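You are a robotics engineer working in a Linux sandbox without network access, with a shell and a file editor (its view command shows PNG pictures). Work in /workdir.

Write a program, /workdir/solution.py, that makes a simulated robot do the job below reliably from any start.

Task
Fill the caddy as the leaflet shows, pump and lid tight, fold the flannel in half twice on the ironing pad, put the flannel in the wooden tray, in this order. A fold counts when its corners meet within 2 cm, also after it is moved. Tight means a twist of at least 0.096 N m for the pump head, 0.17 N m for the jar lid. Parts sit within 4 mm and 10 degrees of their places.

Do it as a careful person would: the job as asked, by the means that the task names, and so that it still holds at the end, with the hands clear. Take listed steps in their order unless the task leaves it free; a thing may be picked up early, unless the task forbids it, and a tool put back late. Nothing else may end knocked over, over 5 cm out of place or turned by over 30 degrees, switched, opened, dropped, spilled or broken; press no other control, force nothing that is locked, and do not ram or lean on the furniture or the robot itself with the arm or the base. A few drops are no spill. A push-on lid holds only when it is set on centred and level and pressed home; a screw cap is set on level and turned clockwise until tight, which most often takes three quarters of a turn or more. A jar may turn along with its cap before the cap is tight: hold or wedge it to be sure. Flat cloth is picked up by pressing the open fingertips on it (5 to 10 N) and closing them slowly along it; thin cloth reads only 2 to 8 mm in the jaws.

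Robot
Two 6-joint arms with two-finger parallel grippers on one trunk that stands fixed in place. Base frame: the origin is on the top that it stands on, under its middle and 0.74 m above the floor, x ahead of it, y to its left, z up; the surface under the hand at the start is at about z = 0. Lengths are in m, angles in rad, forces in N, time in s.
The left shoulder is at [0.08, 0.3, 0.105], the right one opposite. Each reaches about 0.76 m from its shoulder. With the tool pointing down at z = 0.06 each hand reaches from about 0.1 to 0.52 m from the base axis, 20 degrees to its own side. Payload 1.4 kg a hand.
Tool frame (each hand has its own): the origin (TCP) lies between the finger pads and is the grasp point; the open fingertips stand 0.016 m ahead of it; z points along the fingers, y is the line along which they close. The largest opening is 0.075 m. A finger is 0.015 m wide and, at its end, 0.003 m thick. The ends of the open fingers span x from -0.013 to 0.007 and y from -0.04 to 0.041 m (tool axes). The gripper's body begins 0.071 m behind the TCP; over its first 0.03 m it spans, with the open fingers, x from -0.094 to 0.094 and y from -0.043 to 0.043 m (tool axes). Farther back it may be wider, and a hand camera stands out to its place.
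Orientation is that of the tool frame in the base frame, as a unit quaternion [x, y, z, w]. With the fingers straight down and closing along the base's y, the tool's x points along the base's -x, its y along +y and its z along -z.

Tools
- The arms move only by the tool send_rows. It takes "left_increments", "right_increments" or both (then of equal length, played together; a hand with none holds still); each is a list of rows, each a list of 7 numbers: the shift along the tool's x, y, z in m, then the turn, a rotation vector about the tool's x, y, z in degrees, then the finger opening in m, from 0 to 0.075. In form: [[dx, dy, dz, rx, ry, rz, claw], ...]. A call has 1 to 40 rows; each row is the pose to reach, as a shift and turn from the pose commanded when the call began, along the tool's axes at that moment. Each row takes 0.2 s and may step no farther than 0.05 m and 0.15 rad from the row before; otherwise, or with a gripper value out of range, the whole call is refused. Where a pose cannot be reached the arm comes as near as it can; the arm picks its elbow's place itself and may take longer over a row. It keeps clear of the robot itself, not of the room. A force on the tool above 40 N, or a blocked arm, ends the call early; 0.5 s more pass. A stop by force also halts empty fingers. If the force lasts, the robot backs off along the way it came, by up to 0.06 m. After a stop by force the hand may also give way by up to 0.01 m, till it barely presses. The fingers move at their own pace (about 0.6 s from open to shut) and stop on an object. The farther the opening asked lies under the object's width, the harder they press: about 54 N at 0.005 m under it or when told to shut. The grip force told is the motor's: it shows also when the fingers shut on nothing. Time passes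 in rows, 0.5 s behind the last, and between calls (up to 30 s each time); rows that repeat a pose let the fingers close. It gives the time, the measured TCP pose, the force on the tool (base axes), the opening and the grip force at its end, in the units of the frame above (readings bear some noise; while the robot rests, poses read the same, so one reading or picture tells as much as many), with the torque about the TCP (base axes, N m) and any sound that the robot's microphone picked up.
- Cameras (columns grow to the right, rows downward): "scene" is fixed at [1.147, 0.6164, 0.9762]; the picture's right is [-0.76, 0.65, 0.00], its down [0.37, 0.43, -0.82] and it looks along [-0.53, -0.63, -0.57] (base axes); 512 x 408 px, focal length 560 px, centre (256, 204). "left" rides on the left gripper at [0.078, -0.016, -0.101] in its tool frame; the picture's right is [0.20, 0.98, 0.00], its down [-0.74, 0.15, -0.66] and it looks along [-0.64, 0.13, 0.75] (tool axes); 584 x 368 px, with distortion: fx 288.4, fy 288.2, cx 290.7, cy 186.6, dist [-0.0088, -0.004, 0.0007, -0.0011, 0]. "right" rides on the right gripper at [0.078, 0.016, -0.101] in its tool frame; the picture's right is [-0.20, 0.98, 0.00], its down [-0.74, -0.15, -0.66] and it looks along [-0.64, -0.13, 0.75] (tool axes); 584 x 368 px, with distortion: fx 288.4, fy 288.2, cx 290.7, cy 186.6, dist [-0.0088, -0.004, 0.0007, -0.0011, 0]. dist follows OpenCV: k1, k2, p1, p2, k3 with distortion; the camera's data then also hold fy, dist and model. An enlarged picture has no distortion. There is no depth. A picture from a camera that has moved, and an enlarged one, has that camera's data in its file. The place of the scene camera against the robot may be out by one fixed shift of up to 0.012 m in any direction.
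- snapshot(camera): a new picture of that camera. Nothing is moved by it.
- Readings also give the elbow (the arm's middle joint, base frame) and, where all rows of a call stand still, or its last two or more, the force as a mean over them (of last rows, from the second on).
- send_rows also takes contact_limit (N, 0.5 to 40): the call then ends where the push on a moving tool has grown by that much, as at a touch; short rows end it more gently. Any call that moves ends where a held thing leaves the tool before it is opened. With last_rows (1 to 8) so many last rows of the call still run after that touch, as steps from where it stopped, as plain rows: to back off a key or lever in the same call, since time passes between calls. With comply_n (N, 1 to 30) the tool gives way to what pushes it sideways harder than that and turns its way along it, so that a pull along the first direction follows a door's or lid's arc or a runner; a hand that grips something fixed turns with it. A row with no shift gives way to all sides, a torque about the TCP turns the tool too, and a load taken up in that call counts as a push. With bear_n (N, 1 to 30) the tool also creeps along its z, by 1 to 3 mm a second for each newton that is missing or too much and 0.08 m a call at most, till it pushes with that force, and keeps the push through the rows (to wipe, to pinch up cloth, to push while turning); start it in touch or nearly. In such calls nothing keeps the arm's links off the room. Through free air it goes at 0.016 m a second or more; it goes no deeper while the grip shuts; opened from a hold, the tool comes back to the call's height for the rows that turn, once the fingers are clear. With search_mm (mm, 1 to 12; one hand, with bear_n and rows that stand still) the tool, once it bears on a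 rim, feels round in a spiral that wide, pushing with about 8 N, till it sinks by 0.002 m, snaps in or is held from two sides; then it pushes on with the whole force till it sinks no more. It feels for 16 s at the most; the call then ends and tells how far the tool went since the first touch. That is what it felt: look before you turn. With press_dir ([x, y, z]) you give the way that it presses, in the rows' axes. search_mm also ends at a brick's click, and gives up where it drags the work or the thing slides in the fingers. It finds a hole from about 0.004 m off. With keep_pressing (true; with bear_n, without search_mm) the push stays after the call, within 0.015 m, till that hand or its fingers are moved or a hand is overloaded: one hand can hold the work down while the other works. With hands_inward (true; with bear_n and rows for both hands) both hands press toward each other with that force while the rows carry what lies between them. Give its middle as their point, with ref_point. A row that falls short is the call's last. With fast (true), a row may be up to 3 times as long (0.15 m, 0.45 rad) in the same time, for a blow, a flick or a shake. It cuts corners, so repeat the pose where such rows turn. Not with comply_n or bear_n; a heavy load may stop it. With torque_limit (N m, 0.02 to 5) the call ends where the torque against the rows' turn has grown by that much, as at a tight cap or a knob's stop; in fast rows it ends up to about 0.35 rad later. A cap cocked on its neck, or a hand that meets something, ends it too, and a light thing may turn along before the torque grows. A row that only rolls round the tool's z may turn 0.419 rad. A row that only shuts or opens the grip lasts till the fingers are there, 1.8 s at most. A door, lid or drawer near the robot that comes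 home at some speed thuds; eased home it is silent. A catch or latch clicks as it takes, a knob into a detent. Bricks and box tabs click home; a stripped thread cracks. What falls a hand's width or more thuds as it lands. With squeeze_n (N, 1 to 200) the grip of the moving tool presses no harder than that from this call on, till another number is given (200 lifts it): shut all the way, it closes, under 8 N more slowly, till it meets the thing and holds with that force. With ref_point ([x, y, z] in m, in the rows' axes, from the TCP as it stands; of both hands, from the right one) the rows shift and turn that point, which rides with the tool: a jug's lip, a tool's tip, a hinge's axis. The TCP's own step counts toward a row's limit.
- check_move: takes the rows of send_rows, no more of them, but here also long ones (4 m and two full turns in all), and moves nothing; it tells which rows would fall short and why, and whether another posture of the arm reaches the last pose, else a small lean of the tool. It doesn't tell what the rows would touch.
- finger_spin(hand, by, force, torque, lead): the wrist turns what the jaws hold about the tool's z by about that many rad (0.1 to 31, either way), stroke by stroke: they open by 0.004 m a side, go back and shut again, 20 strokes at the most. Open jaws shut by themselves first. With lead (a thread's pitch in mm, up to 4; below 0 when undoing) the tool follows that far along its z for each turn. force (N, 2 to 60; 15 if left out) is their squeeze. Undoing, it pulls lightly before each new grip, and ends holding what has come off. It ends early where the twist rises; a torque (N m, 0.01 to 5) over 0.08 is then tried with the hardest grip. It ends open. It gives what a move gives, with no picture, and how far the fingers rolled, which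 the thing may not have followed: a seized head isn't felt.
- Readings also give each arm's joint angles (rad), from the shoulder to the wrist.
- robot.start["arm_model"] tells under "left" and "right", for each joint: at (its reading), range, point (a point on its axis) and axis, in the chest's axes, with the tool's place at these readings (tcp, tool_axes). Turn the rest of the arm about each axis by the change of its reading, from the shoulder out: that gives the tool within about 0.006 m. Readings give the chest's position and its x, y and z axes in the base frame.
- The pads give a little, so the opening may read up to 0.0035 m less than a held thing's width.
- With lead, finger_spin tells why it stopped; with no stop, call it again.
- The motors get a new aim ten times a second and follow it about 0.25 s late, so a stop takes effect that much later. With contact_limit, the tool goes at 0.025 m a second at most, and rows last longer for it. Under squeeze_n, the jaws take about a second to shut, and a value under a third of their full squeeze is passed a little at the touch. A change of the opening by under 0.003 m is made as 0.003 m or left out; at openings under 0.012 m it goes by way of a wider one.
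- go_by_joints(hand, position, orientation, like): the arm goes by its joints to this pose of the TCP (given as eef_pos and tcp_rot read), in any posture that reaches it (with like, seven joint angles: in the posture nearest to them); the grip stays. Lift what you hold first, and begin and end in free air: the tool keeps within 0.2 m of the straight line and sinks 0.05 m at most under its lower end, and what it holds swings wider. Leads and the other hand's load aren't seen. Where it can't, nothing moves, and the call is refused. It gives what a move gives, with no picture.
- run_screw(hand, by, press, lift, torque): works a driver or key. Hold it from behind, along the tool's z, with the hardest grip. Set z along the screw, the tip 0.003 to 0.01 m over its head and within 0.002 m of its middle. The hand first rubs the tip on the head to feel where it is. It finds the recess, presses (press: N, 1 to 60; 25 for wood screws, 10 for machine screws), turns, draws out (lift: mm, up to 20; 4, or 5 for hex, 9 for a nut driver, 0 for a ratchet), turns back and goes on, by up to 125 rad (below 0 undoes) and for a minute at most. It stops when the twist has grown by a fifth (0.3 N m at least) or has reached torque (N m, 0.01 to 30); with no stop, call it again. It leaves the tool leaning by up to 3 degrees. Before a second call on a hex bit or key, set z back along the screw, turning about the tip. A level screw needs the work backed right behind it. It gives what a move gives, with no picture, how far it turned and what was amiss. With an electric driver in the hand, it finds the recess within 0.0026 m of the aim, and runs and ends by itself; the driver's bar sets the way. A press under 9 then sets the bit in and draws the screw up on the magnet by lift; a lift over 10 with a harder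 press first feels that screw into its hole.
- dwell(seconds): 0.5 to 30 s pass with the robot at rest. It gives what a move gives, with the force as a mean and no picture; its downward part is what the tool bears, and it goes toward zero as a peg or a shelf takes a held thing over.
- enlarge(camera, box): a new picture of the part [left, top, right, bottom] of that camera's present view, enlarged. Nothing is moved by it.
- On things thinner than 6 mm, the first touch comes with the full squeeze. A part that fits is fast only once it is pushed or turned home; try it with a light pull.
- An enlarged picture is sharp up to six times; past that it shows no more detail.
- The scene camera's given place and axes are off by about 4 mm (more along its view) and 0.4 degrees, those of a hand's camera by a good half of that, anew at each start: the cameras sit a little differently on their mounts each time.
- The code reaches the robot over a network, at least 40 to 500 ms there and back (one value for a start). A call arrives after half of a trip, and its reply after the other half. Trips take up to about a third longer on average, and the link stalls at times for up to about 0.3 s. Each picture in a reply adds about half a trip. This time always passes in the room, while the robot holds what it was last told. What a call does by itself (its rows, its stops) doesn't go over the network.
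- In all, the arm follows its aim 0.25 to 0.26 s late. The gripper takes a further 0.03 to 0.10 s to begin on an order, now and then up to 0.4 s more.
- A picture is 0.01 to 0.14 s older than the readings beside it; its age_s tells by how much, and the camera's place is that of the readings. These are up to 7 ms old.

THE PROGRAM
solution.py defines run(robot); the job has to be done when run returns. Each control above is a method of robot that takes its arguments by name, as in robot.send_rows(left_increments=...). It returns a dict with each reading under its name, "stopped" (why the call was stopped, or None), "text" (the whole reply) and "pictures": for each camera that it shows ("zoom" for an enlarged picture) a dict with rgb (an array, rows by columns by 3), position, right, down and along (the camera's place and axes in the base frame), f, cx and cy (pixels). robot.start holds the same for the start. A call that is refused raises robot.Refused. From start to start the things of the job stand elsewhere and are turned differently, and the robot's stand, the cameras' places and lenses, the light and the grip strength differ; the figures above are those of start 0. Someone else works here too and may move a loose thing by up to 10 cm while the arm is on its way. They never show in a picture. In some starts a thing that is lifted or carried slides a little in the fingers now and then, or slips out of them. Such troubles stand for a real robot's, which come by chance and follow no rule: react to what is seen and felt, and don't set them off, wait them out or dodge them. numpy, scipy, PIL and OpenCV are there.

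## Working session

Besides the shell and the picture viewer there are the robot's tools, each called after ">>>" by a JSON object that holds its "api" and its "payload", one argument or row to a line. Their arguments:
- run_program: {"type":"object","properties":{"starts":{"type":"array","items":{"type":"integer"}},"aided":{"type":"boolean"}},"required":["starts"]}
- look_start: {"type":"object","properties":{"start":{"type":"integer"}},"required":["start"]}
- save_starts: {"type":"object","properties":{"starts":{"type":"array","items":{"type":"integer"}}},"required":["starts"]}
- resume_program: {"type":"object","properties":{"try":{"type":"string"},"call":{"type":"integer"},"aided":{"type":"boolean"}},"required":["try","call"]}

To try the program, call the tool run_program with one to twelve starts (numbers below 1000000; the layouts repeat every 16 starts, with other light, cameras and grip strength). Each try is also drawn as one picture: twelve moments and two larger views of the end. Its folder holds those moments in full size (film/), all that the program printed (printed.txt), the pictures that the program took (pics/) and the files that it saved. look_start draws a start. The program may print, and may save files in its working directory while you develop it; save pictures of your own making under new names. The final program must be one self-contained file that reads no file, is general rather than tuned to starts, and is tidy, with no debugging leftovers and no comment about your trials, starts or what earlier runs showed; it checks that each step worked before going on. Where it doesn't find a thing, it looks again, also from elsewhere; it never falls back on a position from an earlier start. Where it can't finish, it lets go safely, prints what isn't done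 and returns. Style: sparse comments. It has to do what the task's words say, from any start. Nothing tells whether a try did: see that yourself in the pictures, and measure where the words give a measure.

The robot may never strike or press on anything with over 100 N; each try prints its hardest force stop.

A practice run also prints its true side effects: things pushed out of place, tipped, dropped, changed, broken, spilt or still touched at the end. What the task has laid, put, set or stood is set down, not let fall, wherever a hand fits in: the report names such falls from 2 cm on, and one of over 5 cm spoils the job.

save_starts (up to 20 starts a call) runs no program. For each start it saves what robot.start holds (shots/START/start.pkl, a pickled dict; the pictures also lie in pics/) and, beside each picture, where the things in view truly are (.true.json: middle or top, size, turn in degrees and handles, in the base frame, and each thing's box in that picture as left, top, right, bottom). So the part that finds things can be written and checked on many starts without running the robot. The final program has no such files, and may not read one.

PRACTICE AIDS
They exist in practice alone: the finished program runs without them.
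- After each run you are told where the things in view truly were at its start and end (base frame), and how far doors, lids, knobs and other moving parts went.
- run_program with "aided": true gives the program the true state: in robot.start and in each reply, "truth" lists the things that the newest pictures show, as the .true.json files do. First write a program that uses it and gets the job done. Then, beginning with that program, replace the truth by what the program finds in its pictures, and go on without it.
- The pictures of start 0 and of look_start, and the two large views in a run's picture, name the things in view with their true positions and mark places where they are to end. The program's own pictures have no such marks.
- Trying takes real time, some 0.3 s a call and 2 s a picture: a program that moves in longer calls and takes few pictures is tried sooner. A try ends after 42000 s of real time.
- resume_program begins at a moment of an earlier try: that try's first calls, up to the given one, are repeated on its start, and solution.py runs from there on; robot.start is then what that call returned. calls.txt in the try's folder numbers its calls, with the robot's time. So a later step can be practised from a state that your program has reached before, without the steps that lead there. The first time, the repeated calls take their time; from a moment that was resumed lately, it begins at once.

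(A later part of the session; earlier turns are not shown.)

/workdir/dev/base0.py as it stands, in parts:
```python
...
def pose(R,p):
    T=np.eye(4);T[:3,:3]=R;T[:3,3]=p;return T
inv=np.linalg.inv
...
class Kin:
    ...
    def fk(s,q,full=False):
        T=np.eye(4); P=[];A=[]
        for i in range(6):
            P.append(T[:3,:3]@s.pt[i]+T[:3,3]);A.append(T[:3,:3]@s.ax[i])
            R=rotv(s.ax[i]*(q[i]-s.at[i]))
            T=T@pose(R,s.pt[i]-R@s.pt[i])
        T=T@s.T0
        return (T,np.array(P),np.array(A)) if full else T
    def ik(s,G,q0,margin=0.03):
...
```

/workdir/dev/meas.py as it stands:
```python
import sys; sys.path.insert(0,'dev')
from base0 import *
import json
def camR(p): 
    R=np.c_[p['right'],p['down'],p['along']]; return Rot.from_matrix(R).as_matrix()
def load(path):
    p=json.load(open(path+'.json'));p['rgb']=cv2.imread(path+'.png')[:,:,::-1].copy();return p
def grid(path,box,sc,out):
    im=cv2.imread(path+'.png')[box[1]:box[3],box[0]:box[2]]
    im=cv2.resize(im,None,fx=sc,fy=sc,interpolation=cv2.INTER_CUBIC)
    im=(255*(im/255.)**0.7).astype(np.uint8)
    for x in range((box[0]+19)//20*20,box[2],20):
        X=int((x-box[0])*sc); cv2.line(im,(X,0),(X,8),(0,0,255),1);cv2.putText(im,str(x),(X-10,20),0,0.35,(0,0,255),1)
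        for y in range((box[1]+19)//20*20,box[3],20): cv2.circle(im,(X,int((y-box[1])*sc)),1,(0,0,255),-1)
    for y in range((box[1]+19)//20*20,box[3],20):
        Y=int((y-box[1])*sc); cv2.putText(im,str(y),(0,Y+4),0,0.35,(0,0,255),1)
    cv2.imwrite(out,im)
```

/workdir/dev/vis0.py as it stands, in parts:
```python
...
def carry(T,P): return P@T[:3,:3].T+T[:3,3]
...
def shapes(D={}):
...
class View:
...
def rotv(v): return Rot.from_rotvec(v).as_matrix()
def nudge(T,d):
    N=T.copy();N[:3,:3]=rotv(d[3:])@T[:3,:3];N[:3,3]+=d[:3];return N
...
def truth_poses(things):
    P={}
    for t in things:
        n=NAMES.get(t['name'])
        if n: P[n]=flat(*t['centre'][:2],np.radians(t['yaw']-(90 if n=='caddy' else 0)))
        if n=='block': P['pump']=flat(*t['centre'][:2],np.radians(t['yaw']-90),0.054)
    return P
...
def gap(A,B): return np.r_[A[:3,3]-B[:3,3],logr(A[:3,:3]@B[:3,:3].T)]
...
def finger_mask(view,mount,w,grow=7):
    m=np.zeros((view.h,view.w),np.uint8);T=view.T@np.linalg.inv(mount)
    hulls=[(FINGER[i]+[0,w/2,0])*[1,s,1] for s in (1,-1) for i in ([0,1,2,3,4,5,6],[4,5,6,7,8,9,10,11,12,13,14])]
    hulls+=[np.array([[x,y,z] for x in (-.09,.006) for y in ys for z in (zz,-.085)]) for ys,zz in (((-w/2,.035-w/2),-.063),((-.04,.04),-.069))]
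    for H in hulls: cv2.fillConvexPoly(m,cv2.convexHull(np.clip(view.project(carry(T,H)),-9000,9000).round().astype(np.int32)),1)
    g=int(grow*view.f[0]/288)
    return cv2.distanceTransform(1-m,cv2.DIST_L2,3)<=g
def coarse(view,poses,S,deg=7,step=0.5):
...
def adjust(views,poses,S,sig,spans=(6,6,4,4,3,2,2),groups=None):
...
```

>>> {"api": "run_program", "payload": {
  "starts": [0,2,9,8],
  "aided": true
}}

```text
start 0: the program ran to its end; ended at 124 s after 104 calls; force stops 0; side effects: none; picture: runs/005_start0/film.png
truly, at the start (base frame, m): dispenser bottle middle [0.331, -0.718, 0.049], turned 115.0 degrees; hand cream jar middle [0.336, -0.536, 0.021], turned 95.0 degrees; tealight holder middle [0.423, -0.653, 0.017], turned 89.0 degrees; red tealight middle [0.422, -0.572, 0.008], turned 62.0 degrees; amber glass shade middle [0.423, -0.491, 0.028], turned 89.0 degrees; soap dish middle [0.496, -0.669, 0.008], turned -173.0 degrees; slatted soap rest middle [0.335, -0.472, 0.008], turned 90.0 degrees; honey soap middle [0.495, -0.511, 0.011], turned 171.0 degrees; pump head middle [0.351, -0.62, 0.051], turned 95.0 degrees; jar lid middle [0.415, -0.771, 0.007], turned 91.0 degrees; flannel middle [0.324, -0.249, 0.025], its own corners [[0.48, -0.384, 0.026], [0.459, -0.103, 0.027], [0.176, -0.119, 0.025], [0.197, -0.4, 0.025]], 100% lying open; ironing pad top [0.325, -0.25, 0.022], turned 92.0 degrees; wooden tray top [0.231, 0.061, 0.005], turned 82.0 degrees; bamboo caddy middle [0.23, -0.615, 0.009], turned 90.0 degrees; caddy leaflet middle [0.059, -0.654, 0.133], turned 90.0 degrees; pump block middle [0.344, -0.621, 0.027], turned 95.0 degrees
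truly, at the end (base frame, m): dispenser bottle middle [0.331, -0.718, 0.049], turned 115.0 degrees; hand cream jar middle [0.336, -0.536, 0.021], turned 95.0 degrees; tealight holder middle [0.423, -0.653, 0.017], turned 89.0 degrees; red tealight middle [0.422, -0.572, 0.008], turned 62.0 degrees; amber glass shade middle [0.423, -0.491, 0.028], turned 89.0 degrees; soap dish middle [0.496, -0.669, 0.008], turned -173.0 degrees; slatted soap rest middle [0.335, -0.472, 0.008], turned 90.0 degrees; honey soap middle [0.495, -0.511, 0.011], turned 171.0 degrees; pump head middle [0.351, -0.62, 0.051], turned 95.0 degrees; jar lid middle [0.415, -0.771, 0.007], turned 91.0 degrees; flannel middle [0.324, -0.249, 0.025], its own corners [[0.48, -0.384, 0.026], [0.459, -0.103, 0.027], [0.176, -0.119, 0.025], [0.197, -0.4, 0.025]], 100% lying open; ironing pad top [0.325, -0.25, 0.022], turned 92.0 degrees; wooden tray top [0.231, 0.061, 0.005], turned 82.0 degrees; bamboo caddy middle [0.23, -0.615, 0.009], turned 90.0 degrees; pump block middle [0.344, -0.621, 0.027], turned 95.0 degrees; caddy leaflet middle [0.059, -0.654, 0.133], turned 90.0 degrees
1.2] [ 0.8 -3.6  0.3] [-1.014  0.178  1.84   0.92   1.567  0.031]
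1 5 [-0.3  4.8 -1.4] [ 0.3 -1.6 -0.2] [-1.016  0.18   1.84   0.92   1.567  0.031]
1 4 [-0.3  4.8 -1.4] [-0.5 -0.4 -0.4] [-1.016  0.18   1.84   0.92   1.567  0.031]
1 3 [-0.5  4.2 -1.6] [-1.2  2.  -0.3] [-1.018  0.18   1.838  0.92   1.567  0.031]
1 2 [-0.5  3.8 -1.2] [0.2 0.6 0.2] [-1.018  0.18   1.838  0.92   1.567  0.03 ]
1 1 [ 0.   2.4 -0.4] [-1.2  0.4  0.2] [-1.019  0.182  1.834  0.92   1.567  0.03 ]
1 0 [ 0.1  1.  -0.2] [ 0.2  0.9 -1.1] [-1.021  0.185  1.827  0.92   1.567  0.028]
2 1 [ 0.1  1.  -0.2] [-0.6  1.7 -0.8] [-1.021  0.185  1.827  0.92   1.567  0.028]
2 2 [0.4 0.8 1.3] [-0.4  0.8 -0.6] [-1.021  0.185  1.822  0.927  1.567  0.028]
2 3 [0.2 1.  1.4] [-0.1  1.7  0.2] [-1.021  0.185  1.822  0.929  1.567  0.028]
2 4 [0.8 0.1 3.9] [-1.8  1.5 -1.2] [-1.021  0.185  1.812  0.935  1.567  0.028]
2 5 [0.3 0.2 4.6] [ 0.1  2.9 -1.5] [-1.021  0.185  1.808  0.939  1.567  0.028]
2 6 [0.8 0.5 5.2] [ 0.8 -0.3  0.7] [-1.021  0.185  1.806  0.942  1.567  0.028]
2 5 [0.5 0.4 5.2] [0.5 0.9 0.6] [-1.021  0.185  1.806  0.942  1.567  0.028]
2 4 [0.7 0.1 5.1] [0.9 0.4 1.2] [-1.021  0.185  1.806  0.941  1.567  0.028]
2 3 [ 0.2 -0.6  4.6] [-0.4  1.1  0.1] [-1.023  0.185  1.808  0.937  1.567  0.026]
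2 2 [ 0.6 -0.9  3.7] [ 1.8 -0.9  0.2] [-1.023  0.185  1.812  0.932  1.567  0.028]
2 1 [ 0.4 -0.2  2.4] [-0.2  0.2  0.7] [-1.021  0.185  1.817  0.929  1.567  0.028]
2 0 [ 1.  -0.7  1.7] [-0.3  0.3  0.5] [-1.021  0.188  1.817  0.925  1.567  0.028]
dp [ 0.7 -0.4  1.6] dr [ 0.   -0.13 -0.08] [0.2 0.2 0.5]
dp [ 0.7 -0.4  1.5] dr [ 0.   -0.13 -0.08] [-0.5 -0.3  0.5]
dp [ 0.6 -0.3  1.4] dr [ 0.   -0.13 -0.08] [-0.2  0.8  0.4]
time: 124.0
left_eef_pos: [0.3974, 0.2967, 0.1097]
left_tcp_rot: [-0.001, 1.0, -0.002, -0.011]
left_wrist_force: [0.5, -1.1, -0.2]
left_mean force: [0.05, -0.06, 0.12]
left_torque: [0.01, 0.04, 0.0]
left_gripper_width: 0.0749
left_gripper_force: 0.1
left_joint angles: [0.007, 0.449, 0.0, 1.339, 1.377, 1.566, 0.007]
left_elbow: [0.1939, 0.299, 0.3432]
right_eef_pos: [0.2306, -0.5753, 0.0714]
right_tcp_rot: [0.498, 0.861, -0.049, 0.093]
right_wrist_force: [-0.2, 0.8, 0.4]
right_mean force: [0.19, -0.19, 0.4]
right_torque: [0.05, 0.01, 0.01]
right_gripper_width: 0.0749
right_gripper_force: 0.1
right_joint angles: [-1.021, 0.188, 0.0, 1.819, 0.925, 1.567, 0.028]
right_elbow: [0.096, -0.3591, 0.364]
chest position: [-0.0001, -0.0001, 0.1048]
chest axes: [[1.0, 0.0, 0.0], [0.0, 1.0, 0.0], [0.0, 0.0, 1.0]]

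start 2: the program ran to its end; ended at 127 s after 104 calls; force stops 0; side effects: none; picture: runs/005_start2/film.png
truly, at the start (base frame, m): dispenser bottle middle [0.325, -0.729, 0.049], turned 102.0 degrees; hand cream jar middle [0.349, -0.558, 0.021], turned 85.0 degrees; tealight holder middle [0.42, -0.645, 0.017], turned 90.0 degrees; red tealight middle [0.42, -0.585, 0.008], turned 90.0 degrees; amber glass shade middle [0.433, -0.519, 0.028], turned 72.0 degrees; soap dish middle [0.504, -0.678, 0.008], turned 171.0 degrees; slatted soap rest middle [0.344, -0.487, 0.008], turned 85.0 degrees; honey soap middle [0.51, -0.549, 0.011], turned -178.0 degrees; pump head middle [0.345, -0.637, 0.051], turned 105.0 degrees; jar lid middle [0.416, -0.758, 0.007], turned 69.0 degrees; flannel middle [0.319, -0.263, 0.025], its own corners [[0.473, -0.4, 0.026], [0.458, -0.119, 0.027], [0.174, -0.13, 0.025], [0.19, -0.411, 0.025]], 100% lying open; ironing pad top [0.321, -0.264, 0.022], turned 91.0 degrees; wooden tray top [0.23, 0.053, 0.005], turned 79.0 degrees; bamboo caddy middle [0.23, -0.615, 0.009], turned 90.0 degrees; pump block middle [0.339, -0.638, 0.027], turned 105.0 degrees; caddy leaflet middle [-0.012, -0.643, 0.133], turned 91.0 degrees
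truly, at the end (base frame, m): dispenser bottle middle [0.325, -0.729, 0.049], turned 102.0 degrees; hand cream jar middle [0.349, -0.558, 0.021], turned 85.0 degrees; tealight holder middle [0.42, -0.645, 0.017], turned 90.0 degrees; red tealight middle [0.42, -0.585, 0.008], turned 90.0 degrees; amber glass shade middle [0.433, -0.519, 0.028], turned 72.0 degrees; soap dish middle [0.504, -0.678, 0.008], turned 171.0 degrees; slatted soap rest middle [0.344, -0.487, 0.008], turned 85.0 degrees; honey soap middle [0.51, -0.549, 0.011], turned -178.0 degrees; pump head middle [0.345, -0.637, 0.051], turned 105.0 degrees; jar lid middle [0.416, -0.758, 0.007], turned 69.0 degrees; flannel middle [0.319, -0.263, 0.025], its own corners [[0.473, -0.4, 0.026], [0.458, -0.119, 0.027], [0.174, -0.13, 0.025], [0.19, -0.411, 0.025]], 100% lying open; ironing pad top [0.321, -0.264, 0.022], turned 91.0 degrees; wooden tray top [0.23, 0.053, 0.005], turned 79.0 degrees; bamboo caddy middle [0.23, -0.615, 0.009], turned 90.0 degrees; pump block middle [0.339, -0.638, 0.027], turned 105.0 degrees; caddy leaflet middle [-0.012, -0.643, 0.133], turned 91.0 degrees
0.2  4.3  0.1] [ 0.5 -0.9  0.1] [-1.016  0.175  1.84   0.92   1.569  0.028]
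1 5 [-0.2  4.4  0.1] [ 1.7 -1.1 -0.4] [-1.016  0.175  1.84   0.92   1.569  0.028]
1 4 [-0.4  3.9  0. ] [ 0.   0.3 -0.2] [-1.016  0.175  1.84   0.918  1.569  0.028]
1 3 [-0.3  3.8  0. ] [-0.5  0.4 -0.1] [-1.016  0.175  1.84   0.918  1.569  0.028]
1 2 [-0.3  3.7 -0.1] [ 0.   1.8 -0.8] [-1.018  0.176  1.838  0.918  1.569  0.028]
1 1 [-0.2  2.9  0. ] [-2.6  3.7 -1.2] [-1.018  0.178  1.836  0.918  1.569  0.028]
1 0 [0.2 0.6 1.2] [-0.8  2.2 -1. ] [-1.019  0.182  1.826  0.922  1.569  0.026]
2 1 [ 0.6 -0.1  2.5] [-0.6  1.3 -0.1] [-1.021  0.182  1.82   0.925  1.569  0.026]
2 2 [ 0.6 -0.1  2.5] [ 0.1  1.4 -0.7] [-1.021  0.182  1.82   0.925  1.569  0.026]
2 3 [ 0.9 -0.5  3.9] [ 0.3  1.  -0.2] [-1.021  0.183  1.813  0.93   1.569  0.026]
2 4 [ 0.9 -0.5  3.9] [ 0.4  0.2 -0.1] [-1.021  0.183  1.813  0.93   1.569  0.026]
2 5 [0.  1.1 4.1] [0.5 0.4 0. ] [-1.019  0.183  1.813  0.939  1.569  0.026]
2 6 [0.5 1.  4.8] [-0.1 -0.9 -0.7] [-1.019  0.183  1.808  0.942  1.569  0.026]
2 5 [0.7 1.1 4.8] [ 0.4  0.4 -0.2] [-1.019  0.183  1.808  0.942  1.569  0.026]
2 4 [0.8 1.1 4.6] [ 0.3 -1.5 -0.7] [-1.018  0.183  1.81   0.941  1.569  0.026]
2 3 [1.2 0.4 4.7] [ 0.3 -0.4  0. ] [-1.018  0.183  1.81   0.937  1.569  0.026]
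2 2 [0.8 0.2 3.6] [1.5 0.2 0.4] [-1.019  0.183  1.815  0.932  1.569  0.026]
2 1 [ 0.5 -0.2  3.4] [ 0.3 -0.2  0.7] [-1.021  0.183  1.815  0.93   1.569  0.024]
2 0 [ 1.6 -0.4  2.2] [-0.2 -1.   1.9] [-1.018  0.185  1.819  0.922  1.569  0.026]
dp [ 1.1 -0.8  2.2] dr [-0.32 -0.19  0.17] [0.1 0.  0.8]
dp [ 1.1 -0.8  2.1] dr [-0.32 -0.19  0.17] [-0.1  0.1  0.7]
dp [ 1.  -0.7  2. ] dr [-0.22 -0.25  0.18] [0.3 0.9 0.8]
time: 126.7
left_eef_pos: [0.3962, 0.2969, 0.1076]
left_tcp_rot: [-0.001, 1.0, -0.002, -0.014]
left_wrist_force: [0.5, 0.3, -0.5]
left_mean force: [-0.17, 0.05, 0.01]
left_torque: [0.01, -0.03, -0.01]
left_gripper_width: 0.075
left_gripper_force: 0.0
left_joint angles: [0.007, 0.449, 0.0, 1.347, 1.374, 1.567, 0.009]
left_elbow: [0.195, 0.2989, 0.3431]
right_eef_pos: [0.231, -0.5757, 0.072]
right_tcp_rot: [0.496, 0.862, -0.05, 0.095]
right_wrist_force: [0.3, 0.9, 0.8]
right_mean force: [0.06, 0.14, 0.49]
right_torque: [-0.01, -0.01, 0.0]
right_gripper_width: 0.075
right_gripper_force: 0.1
right_joint angles: [-1.019, 0.183, 0.0, 1.82, 0.922, 1.569, 0.024]
right_elbow: [0.096, -0.358, 0.3654]
chest position: [-0.0, -0.0, 0.1049]
chest axes: [[1.0, 0.0, 0.0], [0.0, 1.0, 0.0], [0.0, 0.0, 1.0]]

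start 9: the program ran to its end; ended at 100 s after 104 calls; force stops 0; side effects: none; picture: runs/005_start9/film.png
truly, at the start (base frame, m): dispenser bottle middle [0.281, -0.802, 0.049], turned 83.0 degrees; hand cream jar middle [0.271, -0.609, 0.021], turned 88.0 degrees; tealight holder middle [0.365, -0.698, 0.017], turned 89.0 degrees; red tealight middle [0.369, -0.622, 0.008], turned 78.0 degrees; amber glass shade middle [0.383, -0.537, 0.028], turned 81.0 degrees; soap dish middle [0.45, -0.766, 0.008], turned 173.0 degrees; slatted soap rest middle [0.281, -0.537, 0.008], turned 84.0 degrees; honey soap middle [0.441, -0.649, 0.011], turned 157.0 degrees; pump head middle [0.292, -0.682, 0.051], turned 92.0 degrees; jar lid middle [0.369, -0.805, 0.007], turned 70.0 degrees; flannel middle [0.312, -0.304, 0.025], its own corners [[0.474, -0.432, 0.026], [0.442, -0.153, 0.027], [0.159, -0.181, 0.025], [0.191, -0.46, 0.025]], 100% lying open; ironing pad top [0.313, -0.305, 0.022], turned 94.0 degrees; wooden tray top [0.19, 0.039, 0.005], turned 94.0 degrees; bamboo caddy middle [0.18, -0.665, 0.009], turned 90.0 degrees; caddy leaflet middle [-0.083, -0.624, 0.133], turned 91.0 degrees; pump block middle [0.285, -0.682, 0.027], turned 92.0 degrees
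truly, at the end (base frame, m): dispenser bottle middle [0.281, -0.802, 0.049], turned 83.0 degrees; hand cream jar middle [0.271, -0.609, 0.021], turned 88.0 degrees; tealight holder middle [0.365, -0.698, 0.017], turned 89.0 degrees; red tealight middle [0.369, -0.622, 0.008], turned 78.0 degrees; amber glass shade middle [0.383, -0.537, 0.028], turned 81.0 degrees; soap dish middle [0.45, -0.766, 0.008], turned 173.0 degrees; slatted soap rest middle [0.281, -0.537, 0.008], turned 84.0 degrees; honey soap middle [0.441, -0.649, 0.011], turned 157.0 degrees; pump head middle [0.292, -0.682, 0.051], turned 92.0 degrees; jar lid middle [0.369, -0.805, 0.007], turned 70.0 degrees; flannel middle [0.312, -0.304, 0.025], its own corners [[0.474, -0.432, 0.026], [0.442, -0.153, 0.027], [0.159, -0.181, 0.025], [0.191, -0.46, 0.025]], 100% lying open; ironing pad top [0.313, -0.305, 0.022], turned 94.0 degrees; wooden tray top [0.19, 0.039, 0.005], turned 94.0 degrees; bamboo caddy middle [0.18, -0.665, 0.009], turned 90.0 degrees; pump block middle [0.285, -0.682, 0.027], turned 92.0 degrees; caddy leaflet middle [-0.083, -0.624, 0.133], turned 91.0 degrees
1.574 -0.143]
1 6 [ 0.2  6.  -1.3] [ 0.7 -0.7 -0.5] [-1.19   0.26   1.738  0.942  1.574 -0.143]
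1 5 [ 0.2  6.  -1.5] [0.2 0.2 0.7] [-1.19   0.262  1.738  0.942  1.574 -0.145]
1 4 [-0.3  5.8 -1.4] [-0.1  1.  -0.9] [-1.192  0.262  1.738  0.942  1.574 -0.145]
1 3 [-0.2  3.9 -0.2] [-1.6  4.5 -0.6] [-1.192  0.262  1.733  0.942  1.574 -0.145]
1 2 [-0.1  3.6  0.1] [-0.7  1.7 -0.4] [-1.192  0.262  1.731  0.942  1.574 -0.145]
1 1 [0.3 2.5 0.6] [-1.1  2.8 -0.9] [-1.194  0.264  1.728  0.942  1.574 -0.145]
1 0 [0.7 1.8 0.1] [-0.1  0.5 -0.1] [-1.192  0.267  1.724  0.942  1.574 -0.145]
2 1 [1.3 0.7 1.5] [ 0.2  0.6 -0.3] [-1.194  0.271  1.716  0.946  1.574 -0.145]
2 2 [1.2 0.9 1.5] [-0.3  0.5  0.5] [-1.194  0.271  1.716  0.946  1.574 -0.145]
2 3 [1.  0.7 2.8] [ 0.7 -1.   0. ] [-1.194  0.269  1.712  0.951  1.574 -0.145]
2 4 [1.3 0.7 3.3] [-1.1  3.6 -1.4] [-1.192  0.271  1.709  0.956  1.574 -0.145]
2 5 [1.2 0.9 4.3] [-0.6  0.9 -0.3] [-1.192  0.269  1.705  0.962  1.574 -0.145]
2 6 [1.3 1.2 5.1] [ 0.7  0.6 -0.2] [-1.192  0.269  1.702  0.965  1.574 -0.145]
2 5 [0.5 0.8 5.2] [0.1 0.9 0.7] [-1.194  0.271  1.702  0.965  1.574 -0.147]
2 4 [0.8 0.4 5.2] [0.7 0.4 0.4] [-1.194  0.269  1.702  0.963  1.574 -0.147]
2 3 [ 0.9 -0.2  4.7] [-0.7  0.3  0.3] [-1.194  0.271  1.702  0.96   1.574 -0.147]
2 2 [0.8 0.5 3.3] [ 0.  -1.1  0.6] [-1.194  0.271  1.709  0.955  1.574 -0.147]
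2 1 [0.8 0.  3.1] [-0.4  0.8  0.7] [-1.194  0.271  1.709  0.953  1.574 -0.147]
2 0 [0.6 0.  2.4] [ 0.7 -1.5  1.2] [-1.196  0.271  1.712  0.948  1.574 -0.147]
dp [0.6 0.  2.3] dr [-0.06 -0.05  0.01] [ 0.8 -0.3  0.6]
dp [0.5 0.1 2.2] dr [-0.06 -0.05  0.01] [ 0.6 -0.7  0.5]
dp [0.5 0.1 2.1] dr [-0.05 -0.06 -0.09] [-0.5  1.2  0. ]
time: 100.4
left_eef_pos: [0.3972, 0.2965, 0.1105]
left_tcp_rot: [0.0, 1.0, -0.002, -0.013]
left_wrist_force: [-0.2, -0.6, -0.3]
left_mean force: [-0.05, 0.0, -0.04]
left_torque: [-0.03, 0.01, -0.01]
left_gripper_width: 0.075
left_gripper_force: 0.0
left_joint angles: [0.007, 0.45, 0.0, 1.332, 1.384, 1.567, 0.009]
left_elbow: [0.195, 0.2989, 0.343]
right_eef_pos: [0.1805, -0.6249, 0.0721]
right_tcp_rot: [0.498, 0.861, -0.067, 0.081]
right_wrist_force: [-0.5, 1.2, 0.0]
right_mean force: [0.42, 0.03, 0.45]
right_torque: [0.0, 0.0, 0.0]
right_gripper_width: 0.075
right_gripper_force: 0.1
right_joint angles: [-1.196, 0.271, 0.0, 1.714, 0.948, 1.574, -0.148]
right_elbow: [0.093, -0.3841, 0.359]
chest position: [-0.0001, 0.0001, 0.1051]
chest axes: [[1.0, 0.0, 0.0], [0.0, 1.0, 0.0], [0.0, 0.0, 1.0]]

start 8: the program ran to its end; ended at 99 s after 104 calls; force stops 0; side effects: none; picture: runs/005_start8/film.png
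truly, at the start (base frame, m): dispenser bottle middle [0.334, -0.735, 0.049], turned 72.0 degrees; hand cream jar middle [0.324, -0.549, 0.021], turned 89.0 degrees; tealight holder middle [0.42, -0.645, 0.017], turned 90.0 degrees; red tealight middle [0.389, -0.557, 0.008], turned 92.0 degrees; amber glass shade middle [0.503, -0.478, 0.028], turned 102.0 degrees; soap dish middle [0.5, -0.672, 0.008], turned -174.0 degrees; slatted soap rest middle [0.368, -0.467, 0.008], turned 83.0 degrees; honey soap middle [0.499, -0.572, 0.011], turned 177.0 degrees; pump head middle [0.338, -0.639, 0.051], turned 97.0 degrees; jar lid middle [0.447, -0.761, 0.007], turned 76.0 degrees; flannel middle [0.331, -0.259, 0.025], its own corners [[0.482, -0.399, 0.026], [0.472, -0.118, 0.027], [0.188, -0.123, 0.025], [0.198, -0.405, 0.025]], 100% lying open; ironing pad top [0.332, -0.26, 0.022], turned 90.0 degrees; wooden tray top [0.367, 0.056, 0.005], turned 73.0 degrees; bamboo caddy middle [0.23, -0.615, 0.009], turned 90.0 degrees; caddy leaflet middle [0.011, -0.67, 0.133], turned 95.0 degrees; pump block middle [0.332, -0.639, 0.027], turned 97.0 degrees
truly, at the end (base frame, m): dispenser bottle middle [0.334, -0.735, 0.049], turned 72.0 degrees; hand cream jar middle [0.324, -0.549, 0.021], turned 89.0 degrees; tealight holder middle [0.42, -0.645, 0.017], turned 90.0 degrees; red tealight middle [0.389, -0.557, 0.008], turned 92.0 degrees; amber glass shade middle [0.503, -0.478, 0.028], turned 102.0 degrees; soap dish middle [0.5, -0.672, 0.008], turned -174.0 degrees; slatted soap rest middle [0.368, -0.467, 0.008], turned 83.0 degrees; honey soap middle [0.499, -0.572, 0.011], turned 177.0 degrees; pump head middle [0.338, -0.639, 0.051], turned 97.0 degrees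; jar lid middle [0.447, -0.761, 0.007], turned 76.0 degrees; flannel middle [0.331, -0.259, 0.025], its own corners [[0.482, -0.399, 0.026], [0.472, -0.118, 0.027], [0.188, -0.123, 0.025], [0.198, -0.405, 0.025]], 100% lying open; ironing pad top [0.332, -0.26, 0.022], turned 90.0 degrees; wooden tray top [0.367, 0.056, 0.005], turned 73.0 degrees; bamboo caddy middle [0.23, -0.615, 0.009], turned 90.0 degrees; pump block middle [0.332, -0.639, 0.027], turned 97.0 degrees; caddy leaflet middle [0.011, -0.67, 0.133], turned 95.0 degrees
571  0.035]
1 6 [ 0.5  5.9 -0.2] [ 1.2 -1.7  0.7] [-1.012  0.173  1.843  0.92   1.571  0.037]
1 5 [-1.   4.9 -0.3] [ 0.1  0.2 -0.1] [-1.018  0.173  1.843  0.92   1.569  0.035]
1 4 [-0.2  5.3 -0.4] [ 0.6  0.  -0.1] [-1.014  0.173  1.843  0.918  1.571  0.035]
1 3 [0.5 4.1 0.9] [ 0.   0.7 -0.9] [-1.014  0.175  1.838  0.92   1.571  0.035]
1 2 [0.5 3.8 1. ] [-0.8  1.3 -0.3] [-1.016  0.175  1.836  0.92   1.571  0.035]
1 1 [0.4 2.5 1.2] [ 0.2  1.  -0.6] [-1.018  0.176  1.833  0.92   1.569  0.033]
1 0 [1.4 0.4 1.2] [-0.2  2.  -0.8] [-1.018  0.183  1.824  0.92   1.569  0.033]
2 1 [1.5 0.4 1.2] [-0.6  1.7  0.8] [-1.018  0.183  1.824  0.92   1.569  0.033]
2 2 [1.1 0.8 1.7] [-0.6  1.6 -0.8] [-1.018  0.183  1.822  0.925  1.571  0.033]
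2 3 [0.9 1.1 2.9] [ 0.4  1.1 -0.2] [-1.018  0.183  1.819  0.93   1.571  0.033]
2 4 [0.6 0.4 3.8] [-0.5  1.3 -0.2] [-1.019  0.183  1.813  0.934  1.569  0.03 ]
2 5 [-0.1  1.3  4.3] [-0.3  0.8  0.1] [-1.019  0.183  1.813  0.939  1.569  0.03 ]
2 6 [0.3 0.7 5.8] [ 2.1 -2.5  0.5] [-1.021  0.182  1.806  0.942  1.569  0.03 ]
2 5 [0.4 0.7 5.6] [ 0.2 -0.1  0.1] [-1.019  0.183  1.806  0.942  1.569  0.03 ]
2 4 [0.  1.  4.8] [ 1.2 -1.1  0.7] [-1.021  0.183  1.81   0.941  1.569  0.03 ]
2 3 [0.3 0.6 4.8] [0.6 0.  0.9] [-1.021  0.183  1.81   0.939  1.569  0.03 ]
2 2 [-0.2  0.6  3.4] [ 0.5 -1.   1.5] [-1.021  0.183  1.815  0.934  1.569  0.03 ]
2 1 [0.4 0.8 2.4] [ 0.1 -1.   0.1] [-1.019  0.183  1.819  0.93   1.571  0.03 ]
2 0 [0.5 0.5 1.7] [-0.1 -1.1  0.8] [-1.019  0.183  1.822  0.925  1.571  0.03 ]
dp [0.4 0.5 1.7] dr [-0.1  -0.07 -0.09] [0.6 0.  0. ]
dp [0.3 0.6 1.6] dr [-0.1  -0.07 -0.09] [-0.6  0.2  0.7]
dp [0.3 0.6 1.5] dr [-0.1  -0.07 -0.09] [-0.6 -0.5  1.1]
time: 98.5
left_eef_pos: [0.398, 0.2964, 0.1108]
left_tcp_rot: [0.001, 1.0, -0.003, -0.011]
left_wrist_force: [-0.1, -1.1, 0.7]
left_mean force: [-0.16, -0.06, 0.06]
left_torque: [0.01, 0.01, -0.02]
left_gripper_width: 0.075
left_gripper_force: 0.0
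left_joint angles: [0.007, 0.45, 0.0, 1.332, 1.379, 1.564, 0.005]
left_elbow: [0.1948, 0.2991, 0.343]
right_eef_pos: [0.2303, -0.5744, 0.0715]
right_tcp_rot: [0.498, 0.861, -0.05, 0.093]
right_wrist_force: [-0.6, -0.5, 1.1]
right_mean force: [0.15, -0.34, 0.52]
right_torque: [0.0, 0.02, 0.03]
right_gripper_width: 0.075
right_gripper_force: 0.1
right_joint angles: [-1.019, 0.183, 0.0, 1.822, 0.925, 1.571, 0.03]
right_elbow: [0.0961, -0.358, 0.3648]
chest position: [-0.0002, 0.0001, 0.1052]
chest axes: [[1.0, 0.0, 0.0], [0.0, 1.0, 0.0], [0.0, 0.0, 1.0]]
```

```bash
cd /workdir; ls runs
```

```text
002_start3
003_start3
004_start3
005_start0
005_start2
005_start8
005_start9
```

```bash
cd /workdir; cat > dev/m5.py <<'E'
import sys,time; sys.path.insert(0,'dev')
from meas import *
from vis0 import *
S=shapes({'dish_f':10.5})
run=sys.argv[1];st=int(run.split('start')[1])
P=truth_poses(json.load(open(f'shots/{st}/pics/000_scene.true.json'))['things'])
D=[d for d in pickle.load(open(f'runs/{run}/data.pkl','rb')) if d['kind']=='right']
V=[];K=[]
for d in D:
    v=View(d['pic']);mount=inv(d['T'])@v.T;v.mask=finger_mask(v,mount,d['w'],10);v.sigma=[.01]*3+[.05]*3
    try: b=coarse(v,P,S,deg=8)
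    except Exception as e: print('skip');continue
    if b[0]<0.45: print('low',b[0]);continue
    adjust([v],P,S,{});V.append(v);v.mount=mount;K.append(d)
sig={n:[.001,.001,1e-5,1e-4,1e-4,0.02] for n in P if n!='caddy'}
stt,C=adjust(V,P,S,sig)
out=[]
for i,(v,d) in enumerate(zip(V,K)):
    Tt=v.T@inv(v.mount);g=gap(Tt,d['T'])
    out.append(dict(q=d['q'],T=d['T'],Tt=Tt,cam=v.T,mount=v.mount,C=C[6*i:6*i+6,6*i:6*i+6],cmd=d['cmd'],tag=d.get('tag'),F=d.get('F')))
pickle.dump(dict(out=out,P=P,cams=[v.T for v in V],pics=[d['pic'] for d in K],w=[d['w'] for d in K]),open(f'dev/fit_{st}.pkl','wb'))
E
(python3 dev/m5.py 005_start0; python3 dev/m5.py 005_start2) > dev/o1.txt & (python3 dev/m5.py 005_start9; python3 dev/m5.py 005_start8;python3 dev/m5.py 004_start3) >dev/o2.txt; wait; cat dev/o1.txt dev/o2.txt; grep from runs/005_start9/printed.txt; python3 -c "
import sys; sys.path.insert(0,'dev')
from meas import *
from vis0 import *
for st in (0,9):
  F=pickle.load(open(f'dev/fit_{st}.pkl','rb'))
  k=Kin(pickle.load(open(f'shots/{st}/start.pkl','rb'))['arm_model']['right'],np.array([0,0,.105]))
  for o in F['out']:
    g=gap(o['Tt'],o['T']);h=gap(k.fk(o['q']),o['T']);print(o['q'].round(2),(g[:3]*1000).round(1),np.degrees(g[3:]).round(2),'fk',(h[:3]*1000).round(1),'sd',(np.sqrt(np.diag(o['C']))[:3].max()*1000).round(1))
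"
```

```text
low 0.4156420646341283
low 0.4403203872217678
low 0.41370753087646606
low 0.43249237421093595
low 0.4272214311955106
low 0.4239835746213072
from 0 1 dp [ 1.  -0.5 -1.4] dr [0.38 0.24 0.06] [ 2.  -1.9 -0.9]
from 0 -1 dp [-1.6  0.7  0.6] dr [0.01 0.06 0.06] [-2.  4. -1.]
from 1 1 dp [0.8 0.6 0.5] dr [-0.05 -0.04  0.07] [-1.1  4.4 -1.3]
from 1 -1 dp [-1.  -0.2 -1.5] dr [0.47 0.18 0.07] [ 1.3 -5.8  1.1]
from 2 1 dp [-1.4 -0.4  1.2] dr [ 0.1  -0.01  0.01] [ 0.5 -0.3  1.1]
from 2 -1 dp [-1.1  0.6 -2.8] dr [0.53 0.28 0.06] [-0.2  2.5 -2. ]
[-0.9   0.32  1.42  0.96  1.58 -0.19] [ 1.5  8.5 -4.4] [ 3.68 -0.49  0.04] fk [ 0.  -0.1  0.3] sd 0.3
[-0.87  0.32  1.38  1.24  1.59 -0.87] [ 1.6  6.4 -3. ] [ 3.78 -0.67 -0.32] fk [-0.1 -0.1  0.2] sd 0.4
[-0.99  0.5   0.92  1.46  1.59 -0.52] [ 3.9  8.1 -3.1] [ 3.78 -0.96 -0.06] fk [-0.3 -0.3  0.4] sd 0.4
[-0.76  0.32  1.21  1.21  1.59 -0.48] [ 0.9  6.2 -3.2] [3.75 0.06 0.05] fk [0.3 0.4 0. ] sd 0.4
[-0.7   0.14  1.43  1.16  1.54  0.61] [ 1.5  8.2 -0. ] [ 3.48  0.45 -0.04] fk [0.2 0.1 0. ] sd 0.4
[-0.93  0.15  1.6   1.14  1.54  1.  ] [ 6.1 10.4  0.9] [ 3.62 -0.49 -0.1 ] fk [-0.4 -0.1  0.7] sd 0.3
[-0.82  0.18  1.48  1.25  1.56  0.41] [2.1 9.2 1.3] [ 3.52 -0.35 -0.36] fk [-0.2 -0.1 -0.1] sd 0.3
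[-0.66  0.15  1.45  1.27  1.6  -0.65] [-0.6  5.6 -1.3] [ 3.56  0.18 -0.23] fk [ 0.3 -0.1 -0. ] sd 0.4
[-0.54  0.23  1.37  1.31  1.59 -0.54] [-1.7  4.7  1. ] [ 3.34  0.64 -0.19] fk [-0.5  0.1 -0.3] sd 0.4
[-0.93  0.5   1.09  1.2   1.56  0.43] [ 4.8 10.  -1.8] [ 3.76 -0.34  0.06] fk [ 0.2 -0.1 -0.1] sd 0.3
[-0.84  0.38  1.19  1.23  1.56  0.29] [ 2.6  8.4 -1.1] [ 3.72 -0.04 -0.32] fk [ 0.3 -0.2  0.1] sd 0.4
[-0.74  0.19  1.57  0.94  1.58 -0.3 ] [ 0.2  7.2 -3.5] [ 3.71  0.14 -0.02] fk [ 0.2  0.3 -0.5] sd 0.3
[-0.76 -0.02  1.7   1.26  1.57  0.1 ] [2.2 9.8 0.6] [ 3.21 -0.1  -0.11] fk [-0.1 -0.1 -0.1] sd 0.3
[-0.75  0.02  1.68  1.25  1.59 -0.72] [ 0.7  7.1 -1.2] [ 3.5  -0.3  -0.31] fk [0.1 0.1 0.5] sd 0.3
[-0.87 -0.02  1.77  1.04  1.57 -0.09] [ 2.8 10.3 -2.1] [ 3.5  -0.44  0.2 ] fk [-0.   0.3 -0. ] sd 0.3
[-0.71  0.24  1.39  1.48  1.58 -0.31] [1.2 6.2 2. ] [ 3.25 -0.16 -0.74] fk [0.  0.3 0.1] sd 0.3
[-0.97  0.48  0.99  1.21  1.53  0.94] [ 6.3  9.1 -3.5] [ 4.03 -0.17  0.21] fk [-0.   0.1  0.3] sd 0.4
[-0.73 -0.12  1.72  1.22  1.61 -0.64] [ 0.3  7.2 -2.6] [ 3.46 -0.21 -0.16] fk [-0.2  0.2 -0.2] sd 0.4
[-0.69  0.25  1.36  1.32  1.56  0.49] [1.3 8.1 2.5] [ 3.42  0.2  -0.35] fk [0.1 0.1 0.1] sd 0.3
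[-0.93  0.11  1.58  1.    1.58 -0.31] [ 3.2  9.4 -4.5] [ 3.75 -0.65  0.36] fk [0.1 0.1 0.2] sd 0.3
[-1.06  0.5   0.99  1.43  1.57  0.47] [ 6.1  9.5 -0.6] [ 3.8  -1.04 -0.15] fk [-0.1 -0.2  0.7] sd 0.4
[-0.64  0.41  1.13  1.3   1.56  0.3 ] [1.3 7.4 1.1] [ 3.54  0.67 -0.24] fk [0.1 0.3 0.1] sd 0.3
[-1.02  0.2   1.82  0.92  1.57  0.03] [ 6.  11.5 -1.5] [ 3.62 -1.05 -0.07] fk [-0.2  0.1 -0.2] sd 0.3
[-1.02  0.19  1.83  0.92  1.57  0.02] [ 5.2 10.4 -1.2] [ 3.53 -1.05 -0.35] fk [-0.1  0.   0.4] sd 0.3
[-1.02  0.19  1.83  0.92  1.57  0.03] [ 6.2 11.  -1.5] [ 3.63 -1.22 -0.07] fk [-0.3 -0.   0.1] sd 0.3
[-1.02  0.2   1.82  0.92  1.57  0.03] [ 4.8 10.5 -1.4] [ 3.59 -1.09 -0.36] fk [-0.1  0.2 -0.4] sd 0.3
[-1.02  0.19  1.82  0.92  1.57  0.02] [ 5.1 10.5 -1.3] [ 3.55 -1.07 -0.3 ] fk [-0.3  0.6 -0.3] sd 0.2
[-1.02  0.19  1.83  0.92  1.57  0.03] [ 5.5 10.4 -1.5] [ 3.53 -1.01 -0.39] fk [ 0.4  0.2 -0. ] sd 0.3
[-1.07  0.38  1.33  0.99  1.58 -0.2 ] [-1.  -9.6 -1.8] [ 2.49 -5.17 -2.13] fk [ 0.2 -0.2  0.3] sd 0.3
[-1.04  0.38  1.31  1.25  1.59 -1.03] [-0.3 -8.6 -4.7] [ 2.38 -4.67 -3.36] fk [-0.1  0.2 -0.1] sd 0.3
[-0.94  0.36  1.15  1.23  1.6  -0.48] [  0.2 -10.   -1.5] [ 3.03 -4.68 -2.19] fk [-0.5  0.4  0.2] sd 0.4
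[-0.9   0.12  1.45  1.16  1.54  0.61] [ 0.5 -9.1  4.2] [ 2.93 -4.74 -2.31] fk [-0.6  0.1 -0.4] sd 0.4
[-1.12  0.19  1.55  1.15  1.54  1.01] [ 0.3 -9.8  2.4] [ 1.7  -5.27 -2.78] fk [-0.2 -0.   0.3] sd 0.3
[-1.03  0.2   1.45  1.26  1.55  0.41] [ 1.1 -9.3  1. ] [ 2.22 -4.95 -3.21] fk [-0.3  0.2 -0.1] sd 0.4
[-0.84  0.14  1.46  1.26  1.6  -0.84] [ 0.6 -7.3 -1. ] [ 3.06 -4.38 -2.97] fk [-0.3  0.1 -0.1] sd 0.4
[-0.73  0.18  1.42  1.3   1.59 -0.73] [ 1.6 -6.4  0.1] [ 3.28 -3.8  -2.97] fk [-0.2 -0.4 -0.1] sd 0.4
[-1.09  0.56  0.99  1.23  1.56  0.43] [ 0.8 -8.9 -0.8] [ 2.   -5.03 -2.31] fk [-0.1  0.1  0.2] sd 0.3
[-1.01  0.42  1.14  1.25  1.56  0.28] [  0.3 -10.5   0.4] [ 2.63 -4.91 -2.77] fk [-0.  -0.1 -0.2] sd 0.3
[-0.92  0.22  1.54  0.95  1.58 -0.3 ] [ 1.  -8.4 -0.6] [ 3.1  -4.75 -2.23] fk [-0.1  0.3 -0.7] sd 0.3
[-1.01  0.01  1.67  1.27  1.57  0.11] [ 2.8 -7.8  0.2] [ 2.15 -4.95 -2.89] fk [-0.5 -0.1 -0. ] sd 0.4
[-0.99  0.08  1.62  1.26  1.59 -0.73] [ 0.9 -7.7 -2.4] [ 2.48 -4.75 -3.26] fk [ 0.3 -0.2  0.1] sd 0.3
[-1.09  0.04  1.71  1.04  1.58 -0.09] [ 2.2 -8.7 -1.1] [ 2.3  -5.07 -2.31] fk [0.1 0.  0.5] sd 0.3
[-0.94  0.28  1.35  1.5   1.57 -0.31] [ 1.4 -8.1 -1.8] [ 2.17 -4.49 -3.97] fk [ 0.4  0.5 -0.6] sd 0.3
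[-1.12  0.56  0.87  1.25  1.54  0.94] [-0.5 -8.9  0.5] [ 1.63 -4.92 -1.76] fk [ 0.7  0.1 -0.2] sd 0.6
[-0.99 -0.07  1.68  1.22  1.6  -0.64] [ 0.6 -8.2 -1.5] [ 2.56 -5.03 -2.74] fk [ 0.   0.3 -0.3] sd 0.3
[-0.9   0.23  1.38  1.31  1.56  0.49] [ 1.  -8.8  2.1] [ 2.45 -4.63 -3.07] fk [ 0.2 -0.2  0. ] sd 0.4
[-1.11  0.19  1.49  1.01  1.59 -0.31] [ 1.3 -9.1 -2.6] [ 2.37 -5.32 -1.91] fk [-0.3 -0.1  0.3] sd 0.3
[-0.82  0.37  1.19  1.28  1.56  0.29] [ 1.5 -9.2  2.6] [ 3.25 -4.28 -2.86] fk [ 0.2  0.4 -0.4] sd 0.4
[-0.81  0.44  1.07  1.5   1.56  0.73] [ 1.6 -9.1  3.1] [ 2.58 -4.22 -3.48] fk [0.2 0.  0.6] sd 0.4
[-0.88  0.52  0.96  1.18  1.61 -0.89] [ 1.6 -8.8 -3. ] [ 3.4  -4.53 -1.94] fk [-0.2  0.2  0.2] sd 0.8
[-1.19  0.28  1.71  0.95  1.58 -0.15] [ 1.9 -6.4 -1.6] [ 1.92 -4.72 -3.04] fk [ 0.4 -0.1  0.1] sd 0.3
[-1.2   0.27  1.72  0.94  1.57 -0.15] [ 1.4 -2.6  4. ] [-1.05 -2.96 -3.48] fk [0.3 0.  0.1] sd 0.4
[-1.19  0.27  1.72  0.94  1.57 -0.15] [ 2.1 -3.  -0.2] [ 1.51 -4.6  -3.22] fk [ 0.1 -0.1 -0.1] sd 0.3
[-1.2   0.28  1.72  0.94  1.57 -0.15] [-0.6 -4.2  2.2] [-0.05 -4.48 -3.27] fk [ 0.   0.2 -0.2] sd 0.4
[-1.2   0.27  1.71  0.95  1.57 -0.15] [ 0.2 -3.8 -0.5] [ 1.49 -4.69 -3.46] fk [0.4 0.2 0.1] sd 0.3
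[-1.2   0.28  1.72  0.94  1.57 -0.15] [ 0.2 -3.7 -0.6] [ 1.49 -4.62 -3.54] fk [-0.1  0.   0.1] sd 0.3
```

```bash
cd /workdir; cat > dev/m6.py <<'E'
import sys; sys.path.insert(0,'dev')
from meas import *
from vis0 import *
from scipy.optimize import least_squares
for st in (0,2,3,8,9):
  F=pickle.load(open(f'dev/fit_{st}.pkl','rb'));O=F['out']
  if st==9: O=O[:-6]
  k=Kin(pickle.load(open(f'shots/{st}/start.pkl','rb'))['arm_model']['right'],np.array([0,0,.105]))
  for o in O:
    o['qq']=k.ik(o['T'],o['q'],-1);o['qc']=k.ik(o['cmd'],o['q'],-1)
    T,P,A=k.fk(o['qq'],True);ms=[(1,(P[1]+P[2])/2,1.3),(2,(P[2]+P[3])/2,1.0),(3,P[4],0.45),(4,P[5],0.4),(5,carry(T,np.array([-.035,0,-.09])),0.7)]
    o['g']=np.array([sum(A[j]@np.cross(c-P[j],[0,0,-9.81*m]) for i,c,m in ms if i>=j) for j in range(6)])
  for name,sg in [('off',dict(off=.1,mt=.003)),('off+base',dict(off=.1,mt=.003,bt=.02)),('off+base+flex',dict(off=.1,mt=.003,bt=.02,fl=.01)),('+br',dict(off=.1,mt=.003,bt=.02,fl=.01,br=.03)),('+lash',dict(off=.1,mt=.003,bt=.02,fl=.01,br=.03,la=.01))]:
    s=np.r_[[sg['off']]*6,[sg['mt']]*3,[.004]*3,[sg.get('bt',1e-7)]*3,[sg.get('br',1e-7)]*3,[sg.get('fl',1e-7)]*6,[sg.get('la',1e-7)]*6]
    def errs(z):
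        x=z*s;E=[]
        for o in O:
            T=k.fk(o['qq']+x[:6]+x[18:24]*o['g']+x[24:30]*np.tanh((o['qc']-o['qq'])/0.002))
            B=pose(rotv(x[15:18]),x[12:15]);M=nudge(o['mount'],x[6:12])
            E.append(gap(o['cam']@inv(M),B@T))
        return np.array(E)
    r=least_squares(lambda z:np.r_[(errs(z)/([.001]*3+[.003]*3)).ravel(),z],np.zeros(30),loss='soft_l1',f_scale=2)
    E=errs(r.x);x=r.x*s
    print(st,name,'rms',(E.std(0)*[1e3,1e3,1e3,57,57,57]).round(2))
    if name in('off+base+flex','+lash'): print('    off',np.degrees(x[:6]).round(2),'mt',(x[6:9]*1e3).round(1),'bt',(x[12:15]*1e3).round(1),np.degrees(x[15:18]).round(2),'flex',np.degrees(x[18:24]).round(2),'lash',np.degrees(x[24:]).round(2))
E
python3 dev/m6.py
```

```text
0 off rms [0.98 1.54 1.55 0.19 0.17 0.16]
0 off+base rms [0.56 0.47 1.24 0.2  0.13 0.16]
0 off+base+flex rms [0.49 0.39 1.17 0.13 0.08 0.16]
    off [-0.63 -1.44  1.9   1.83 -2.78  0.19] mt [ 3.  -0.2  0.7] bt [10.2 -5.9  1.8] [ 0. -0. -0.] flex [ 0.    0.11 -0.16  0.69  0.06  0.04] lash [-0. -0.  0. -0. -0. -0.]
0 +br rms [0.54 0.48 0.63 0.06 0.08 0.13]
0 +lash rms [0.42 0.45 0.57 0.06 0.07 0.11]
    off [-0.65 -0.2   1.11  1.89 -1.88  0.27] mt [ 2.5 -0.1  1.6] bt [10.4 -4.1  1.5] [ 0.03 -1.1   0.3 ] flex [ 0.    0.07 -0.07  0.72  0.06 -0.03] lash [-0.1  -0.03  0.   -0.   -0.01 -0.06]
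2 off rms [0.95 1.87 1.86 0.18 0.19 0.16]
2 off+base rms [0.71 0.59 1.23 0.19 0.12 0.16]
2 off+base+flex rms [0.67 0.59 1.18 0.13 0.09 0.16]
    off [ 1.4  -1.12 -0.    2.67  2.65 -0.19] mt [0.1 0.7 0.5] bt [11.9 -0.3  2.3] [ 0. -0.  0.] flex [-0.    0.09  0.24  0.51  0.03  0.07] lash [-0. -0.  0. -0.  0. -0.]
2 +br rms [0.56 0.52 0.38 0.07 0.08 0.12]
2 +lash rms [0.53 0.48 0.4  0.07 0.07 0.1 ]
    off [ 0.83 -0.72  1.44  2.63  3.82 -0.43] mt [0.4 1.2 0.3] bt [13.6  2.5  4.1] [ 0.49 -1.04  0.6 ] flex [ 0.    0.08  0.02  0.36  0.12 -0.03] lash [-0.06 -0.02  0.02  0.   -0.01 -0.07]
3 off rms [1.42 0.56 1.2  0.3  0.14 0.26]
3 off+base rms [1.19 0.38 1.19 0.28 0.16 0.26]
3 off+base+flex rms [1.12 0.32 1.13 0.18 0.1  0.27]
    off [ 0.55 -0.88  4.8  -1.52 -0.44 -1.61] mt [0.7 0.8 2.4] bt [-1.8 -2.8  8. ] [ 0. -0.  0.] flex [ 0.    0.08 -0.51  0.65  0.23 -0.01] lash [-0.  0. -0.  0.  0. -0.]
3 +br rms [0.69 0.29 0.67 0.08 0.1  0.16]
3 +lash rms [0.53 0.46 0.66 0.08 0.09 0.07]
    off [ 0.36 -0.29  2.21 -1.35  0.85 -1.91] mt [0.6 1.6 3.1] bt [3.  0.5 7.7] [ 0.27 -1.3   0.16] flex [-0.    0.08 -0.08  0.66  0.   -0.  ] lash [-0.1  -0.01  0.02 -0.05  0.03 -0.08]
8 off rms [1.38 1.08 1.27 0.26 0.18 0.2 ]
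8 off+base rms [0.74 0.59 1.01 0.21 0.13 0.2 ]
8 off+base+flex rms [0.7  0.57 0.99 0.17 0.13 0.2 ]
    off [-0.22 -1.33  3.09 -3.48 -0.62  4.79] mt [1.1 1.7 0.8] bt [-9.  -5.2  5.6] [ 0. -0. -0.] flex [ 0.    0.06 -0.21  0.53  0.1   0.03] lash [-0. -0.  0. -0. -0. -0.]
8 +br rms [0.63 0.5  0.43 0.1  0.12 0.16]
8 +lash rms [0.4  0.33 0.44 0.1  0.12 0.1 ]
    off [ 0.34 -0.56  1.91 -3.34  0.56  4.7 ] mt [0.4 1.7 1.7] bt [-5.5 -1.3  6.9] [ 0.4  -1.19 -0.18] flex [-0.    0.06 -0.07  0.42 -0.03  0.01] lash [-0.14 -0.02  0.01  0.   -0.01 -0.05]
9 off rms [2.29 0.83 1.22 0.27 0.12 0.18]
9 off+base rms [0.79 0.74 1.2  0.2  0.16 0.18]
9 off+base+flex rms [0.77 0.76 1.07 0.15 0.12 0.18]
    off [-0.94 -0.36 -2.39 -1.3  -4.35  3.3 ] mt [-0.2 -2.7  1.7] bt [-7.1 -9.1  3.4] [ 0. -0. -0.] flex [-0.    0.06  0.51  0.13  0.08  0.19] lash [-0. -0.  0.  0.  0. -0.]
9 +br rms [0.77 0.68 0.45 0.14 0.12 0.16]
9 +lash rms [0.58 0.58 0.39 0.13 0.11 0.09]
    off [-0.67  0.72 -0.71 -1.54 -3.23  3.01] mt [-0.3 -2.3  2.2] bt [-1.8 -5.2  4.1] [ 0.14 -1.29 -0.17] flex [0.   0.04 0.17 0.37 0.11 0.02] lash [-0.15 -0.03 -0.02  0.02 -0.03 -0.1 ]
```

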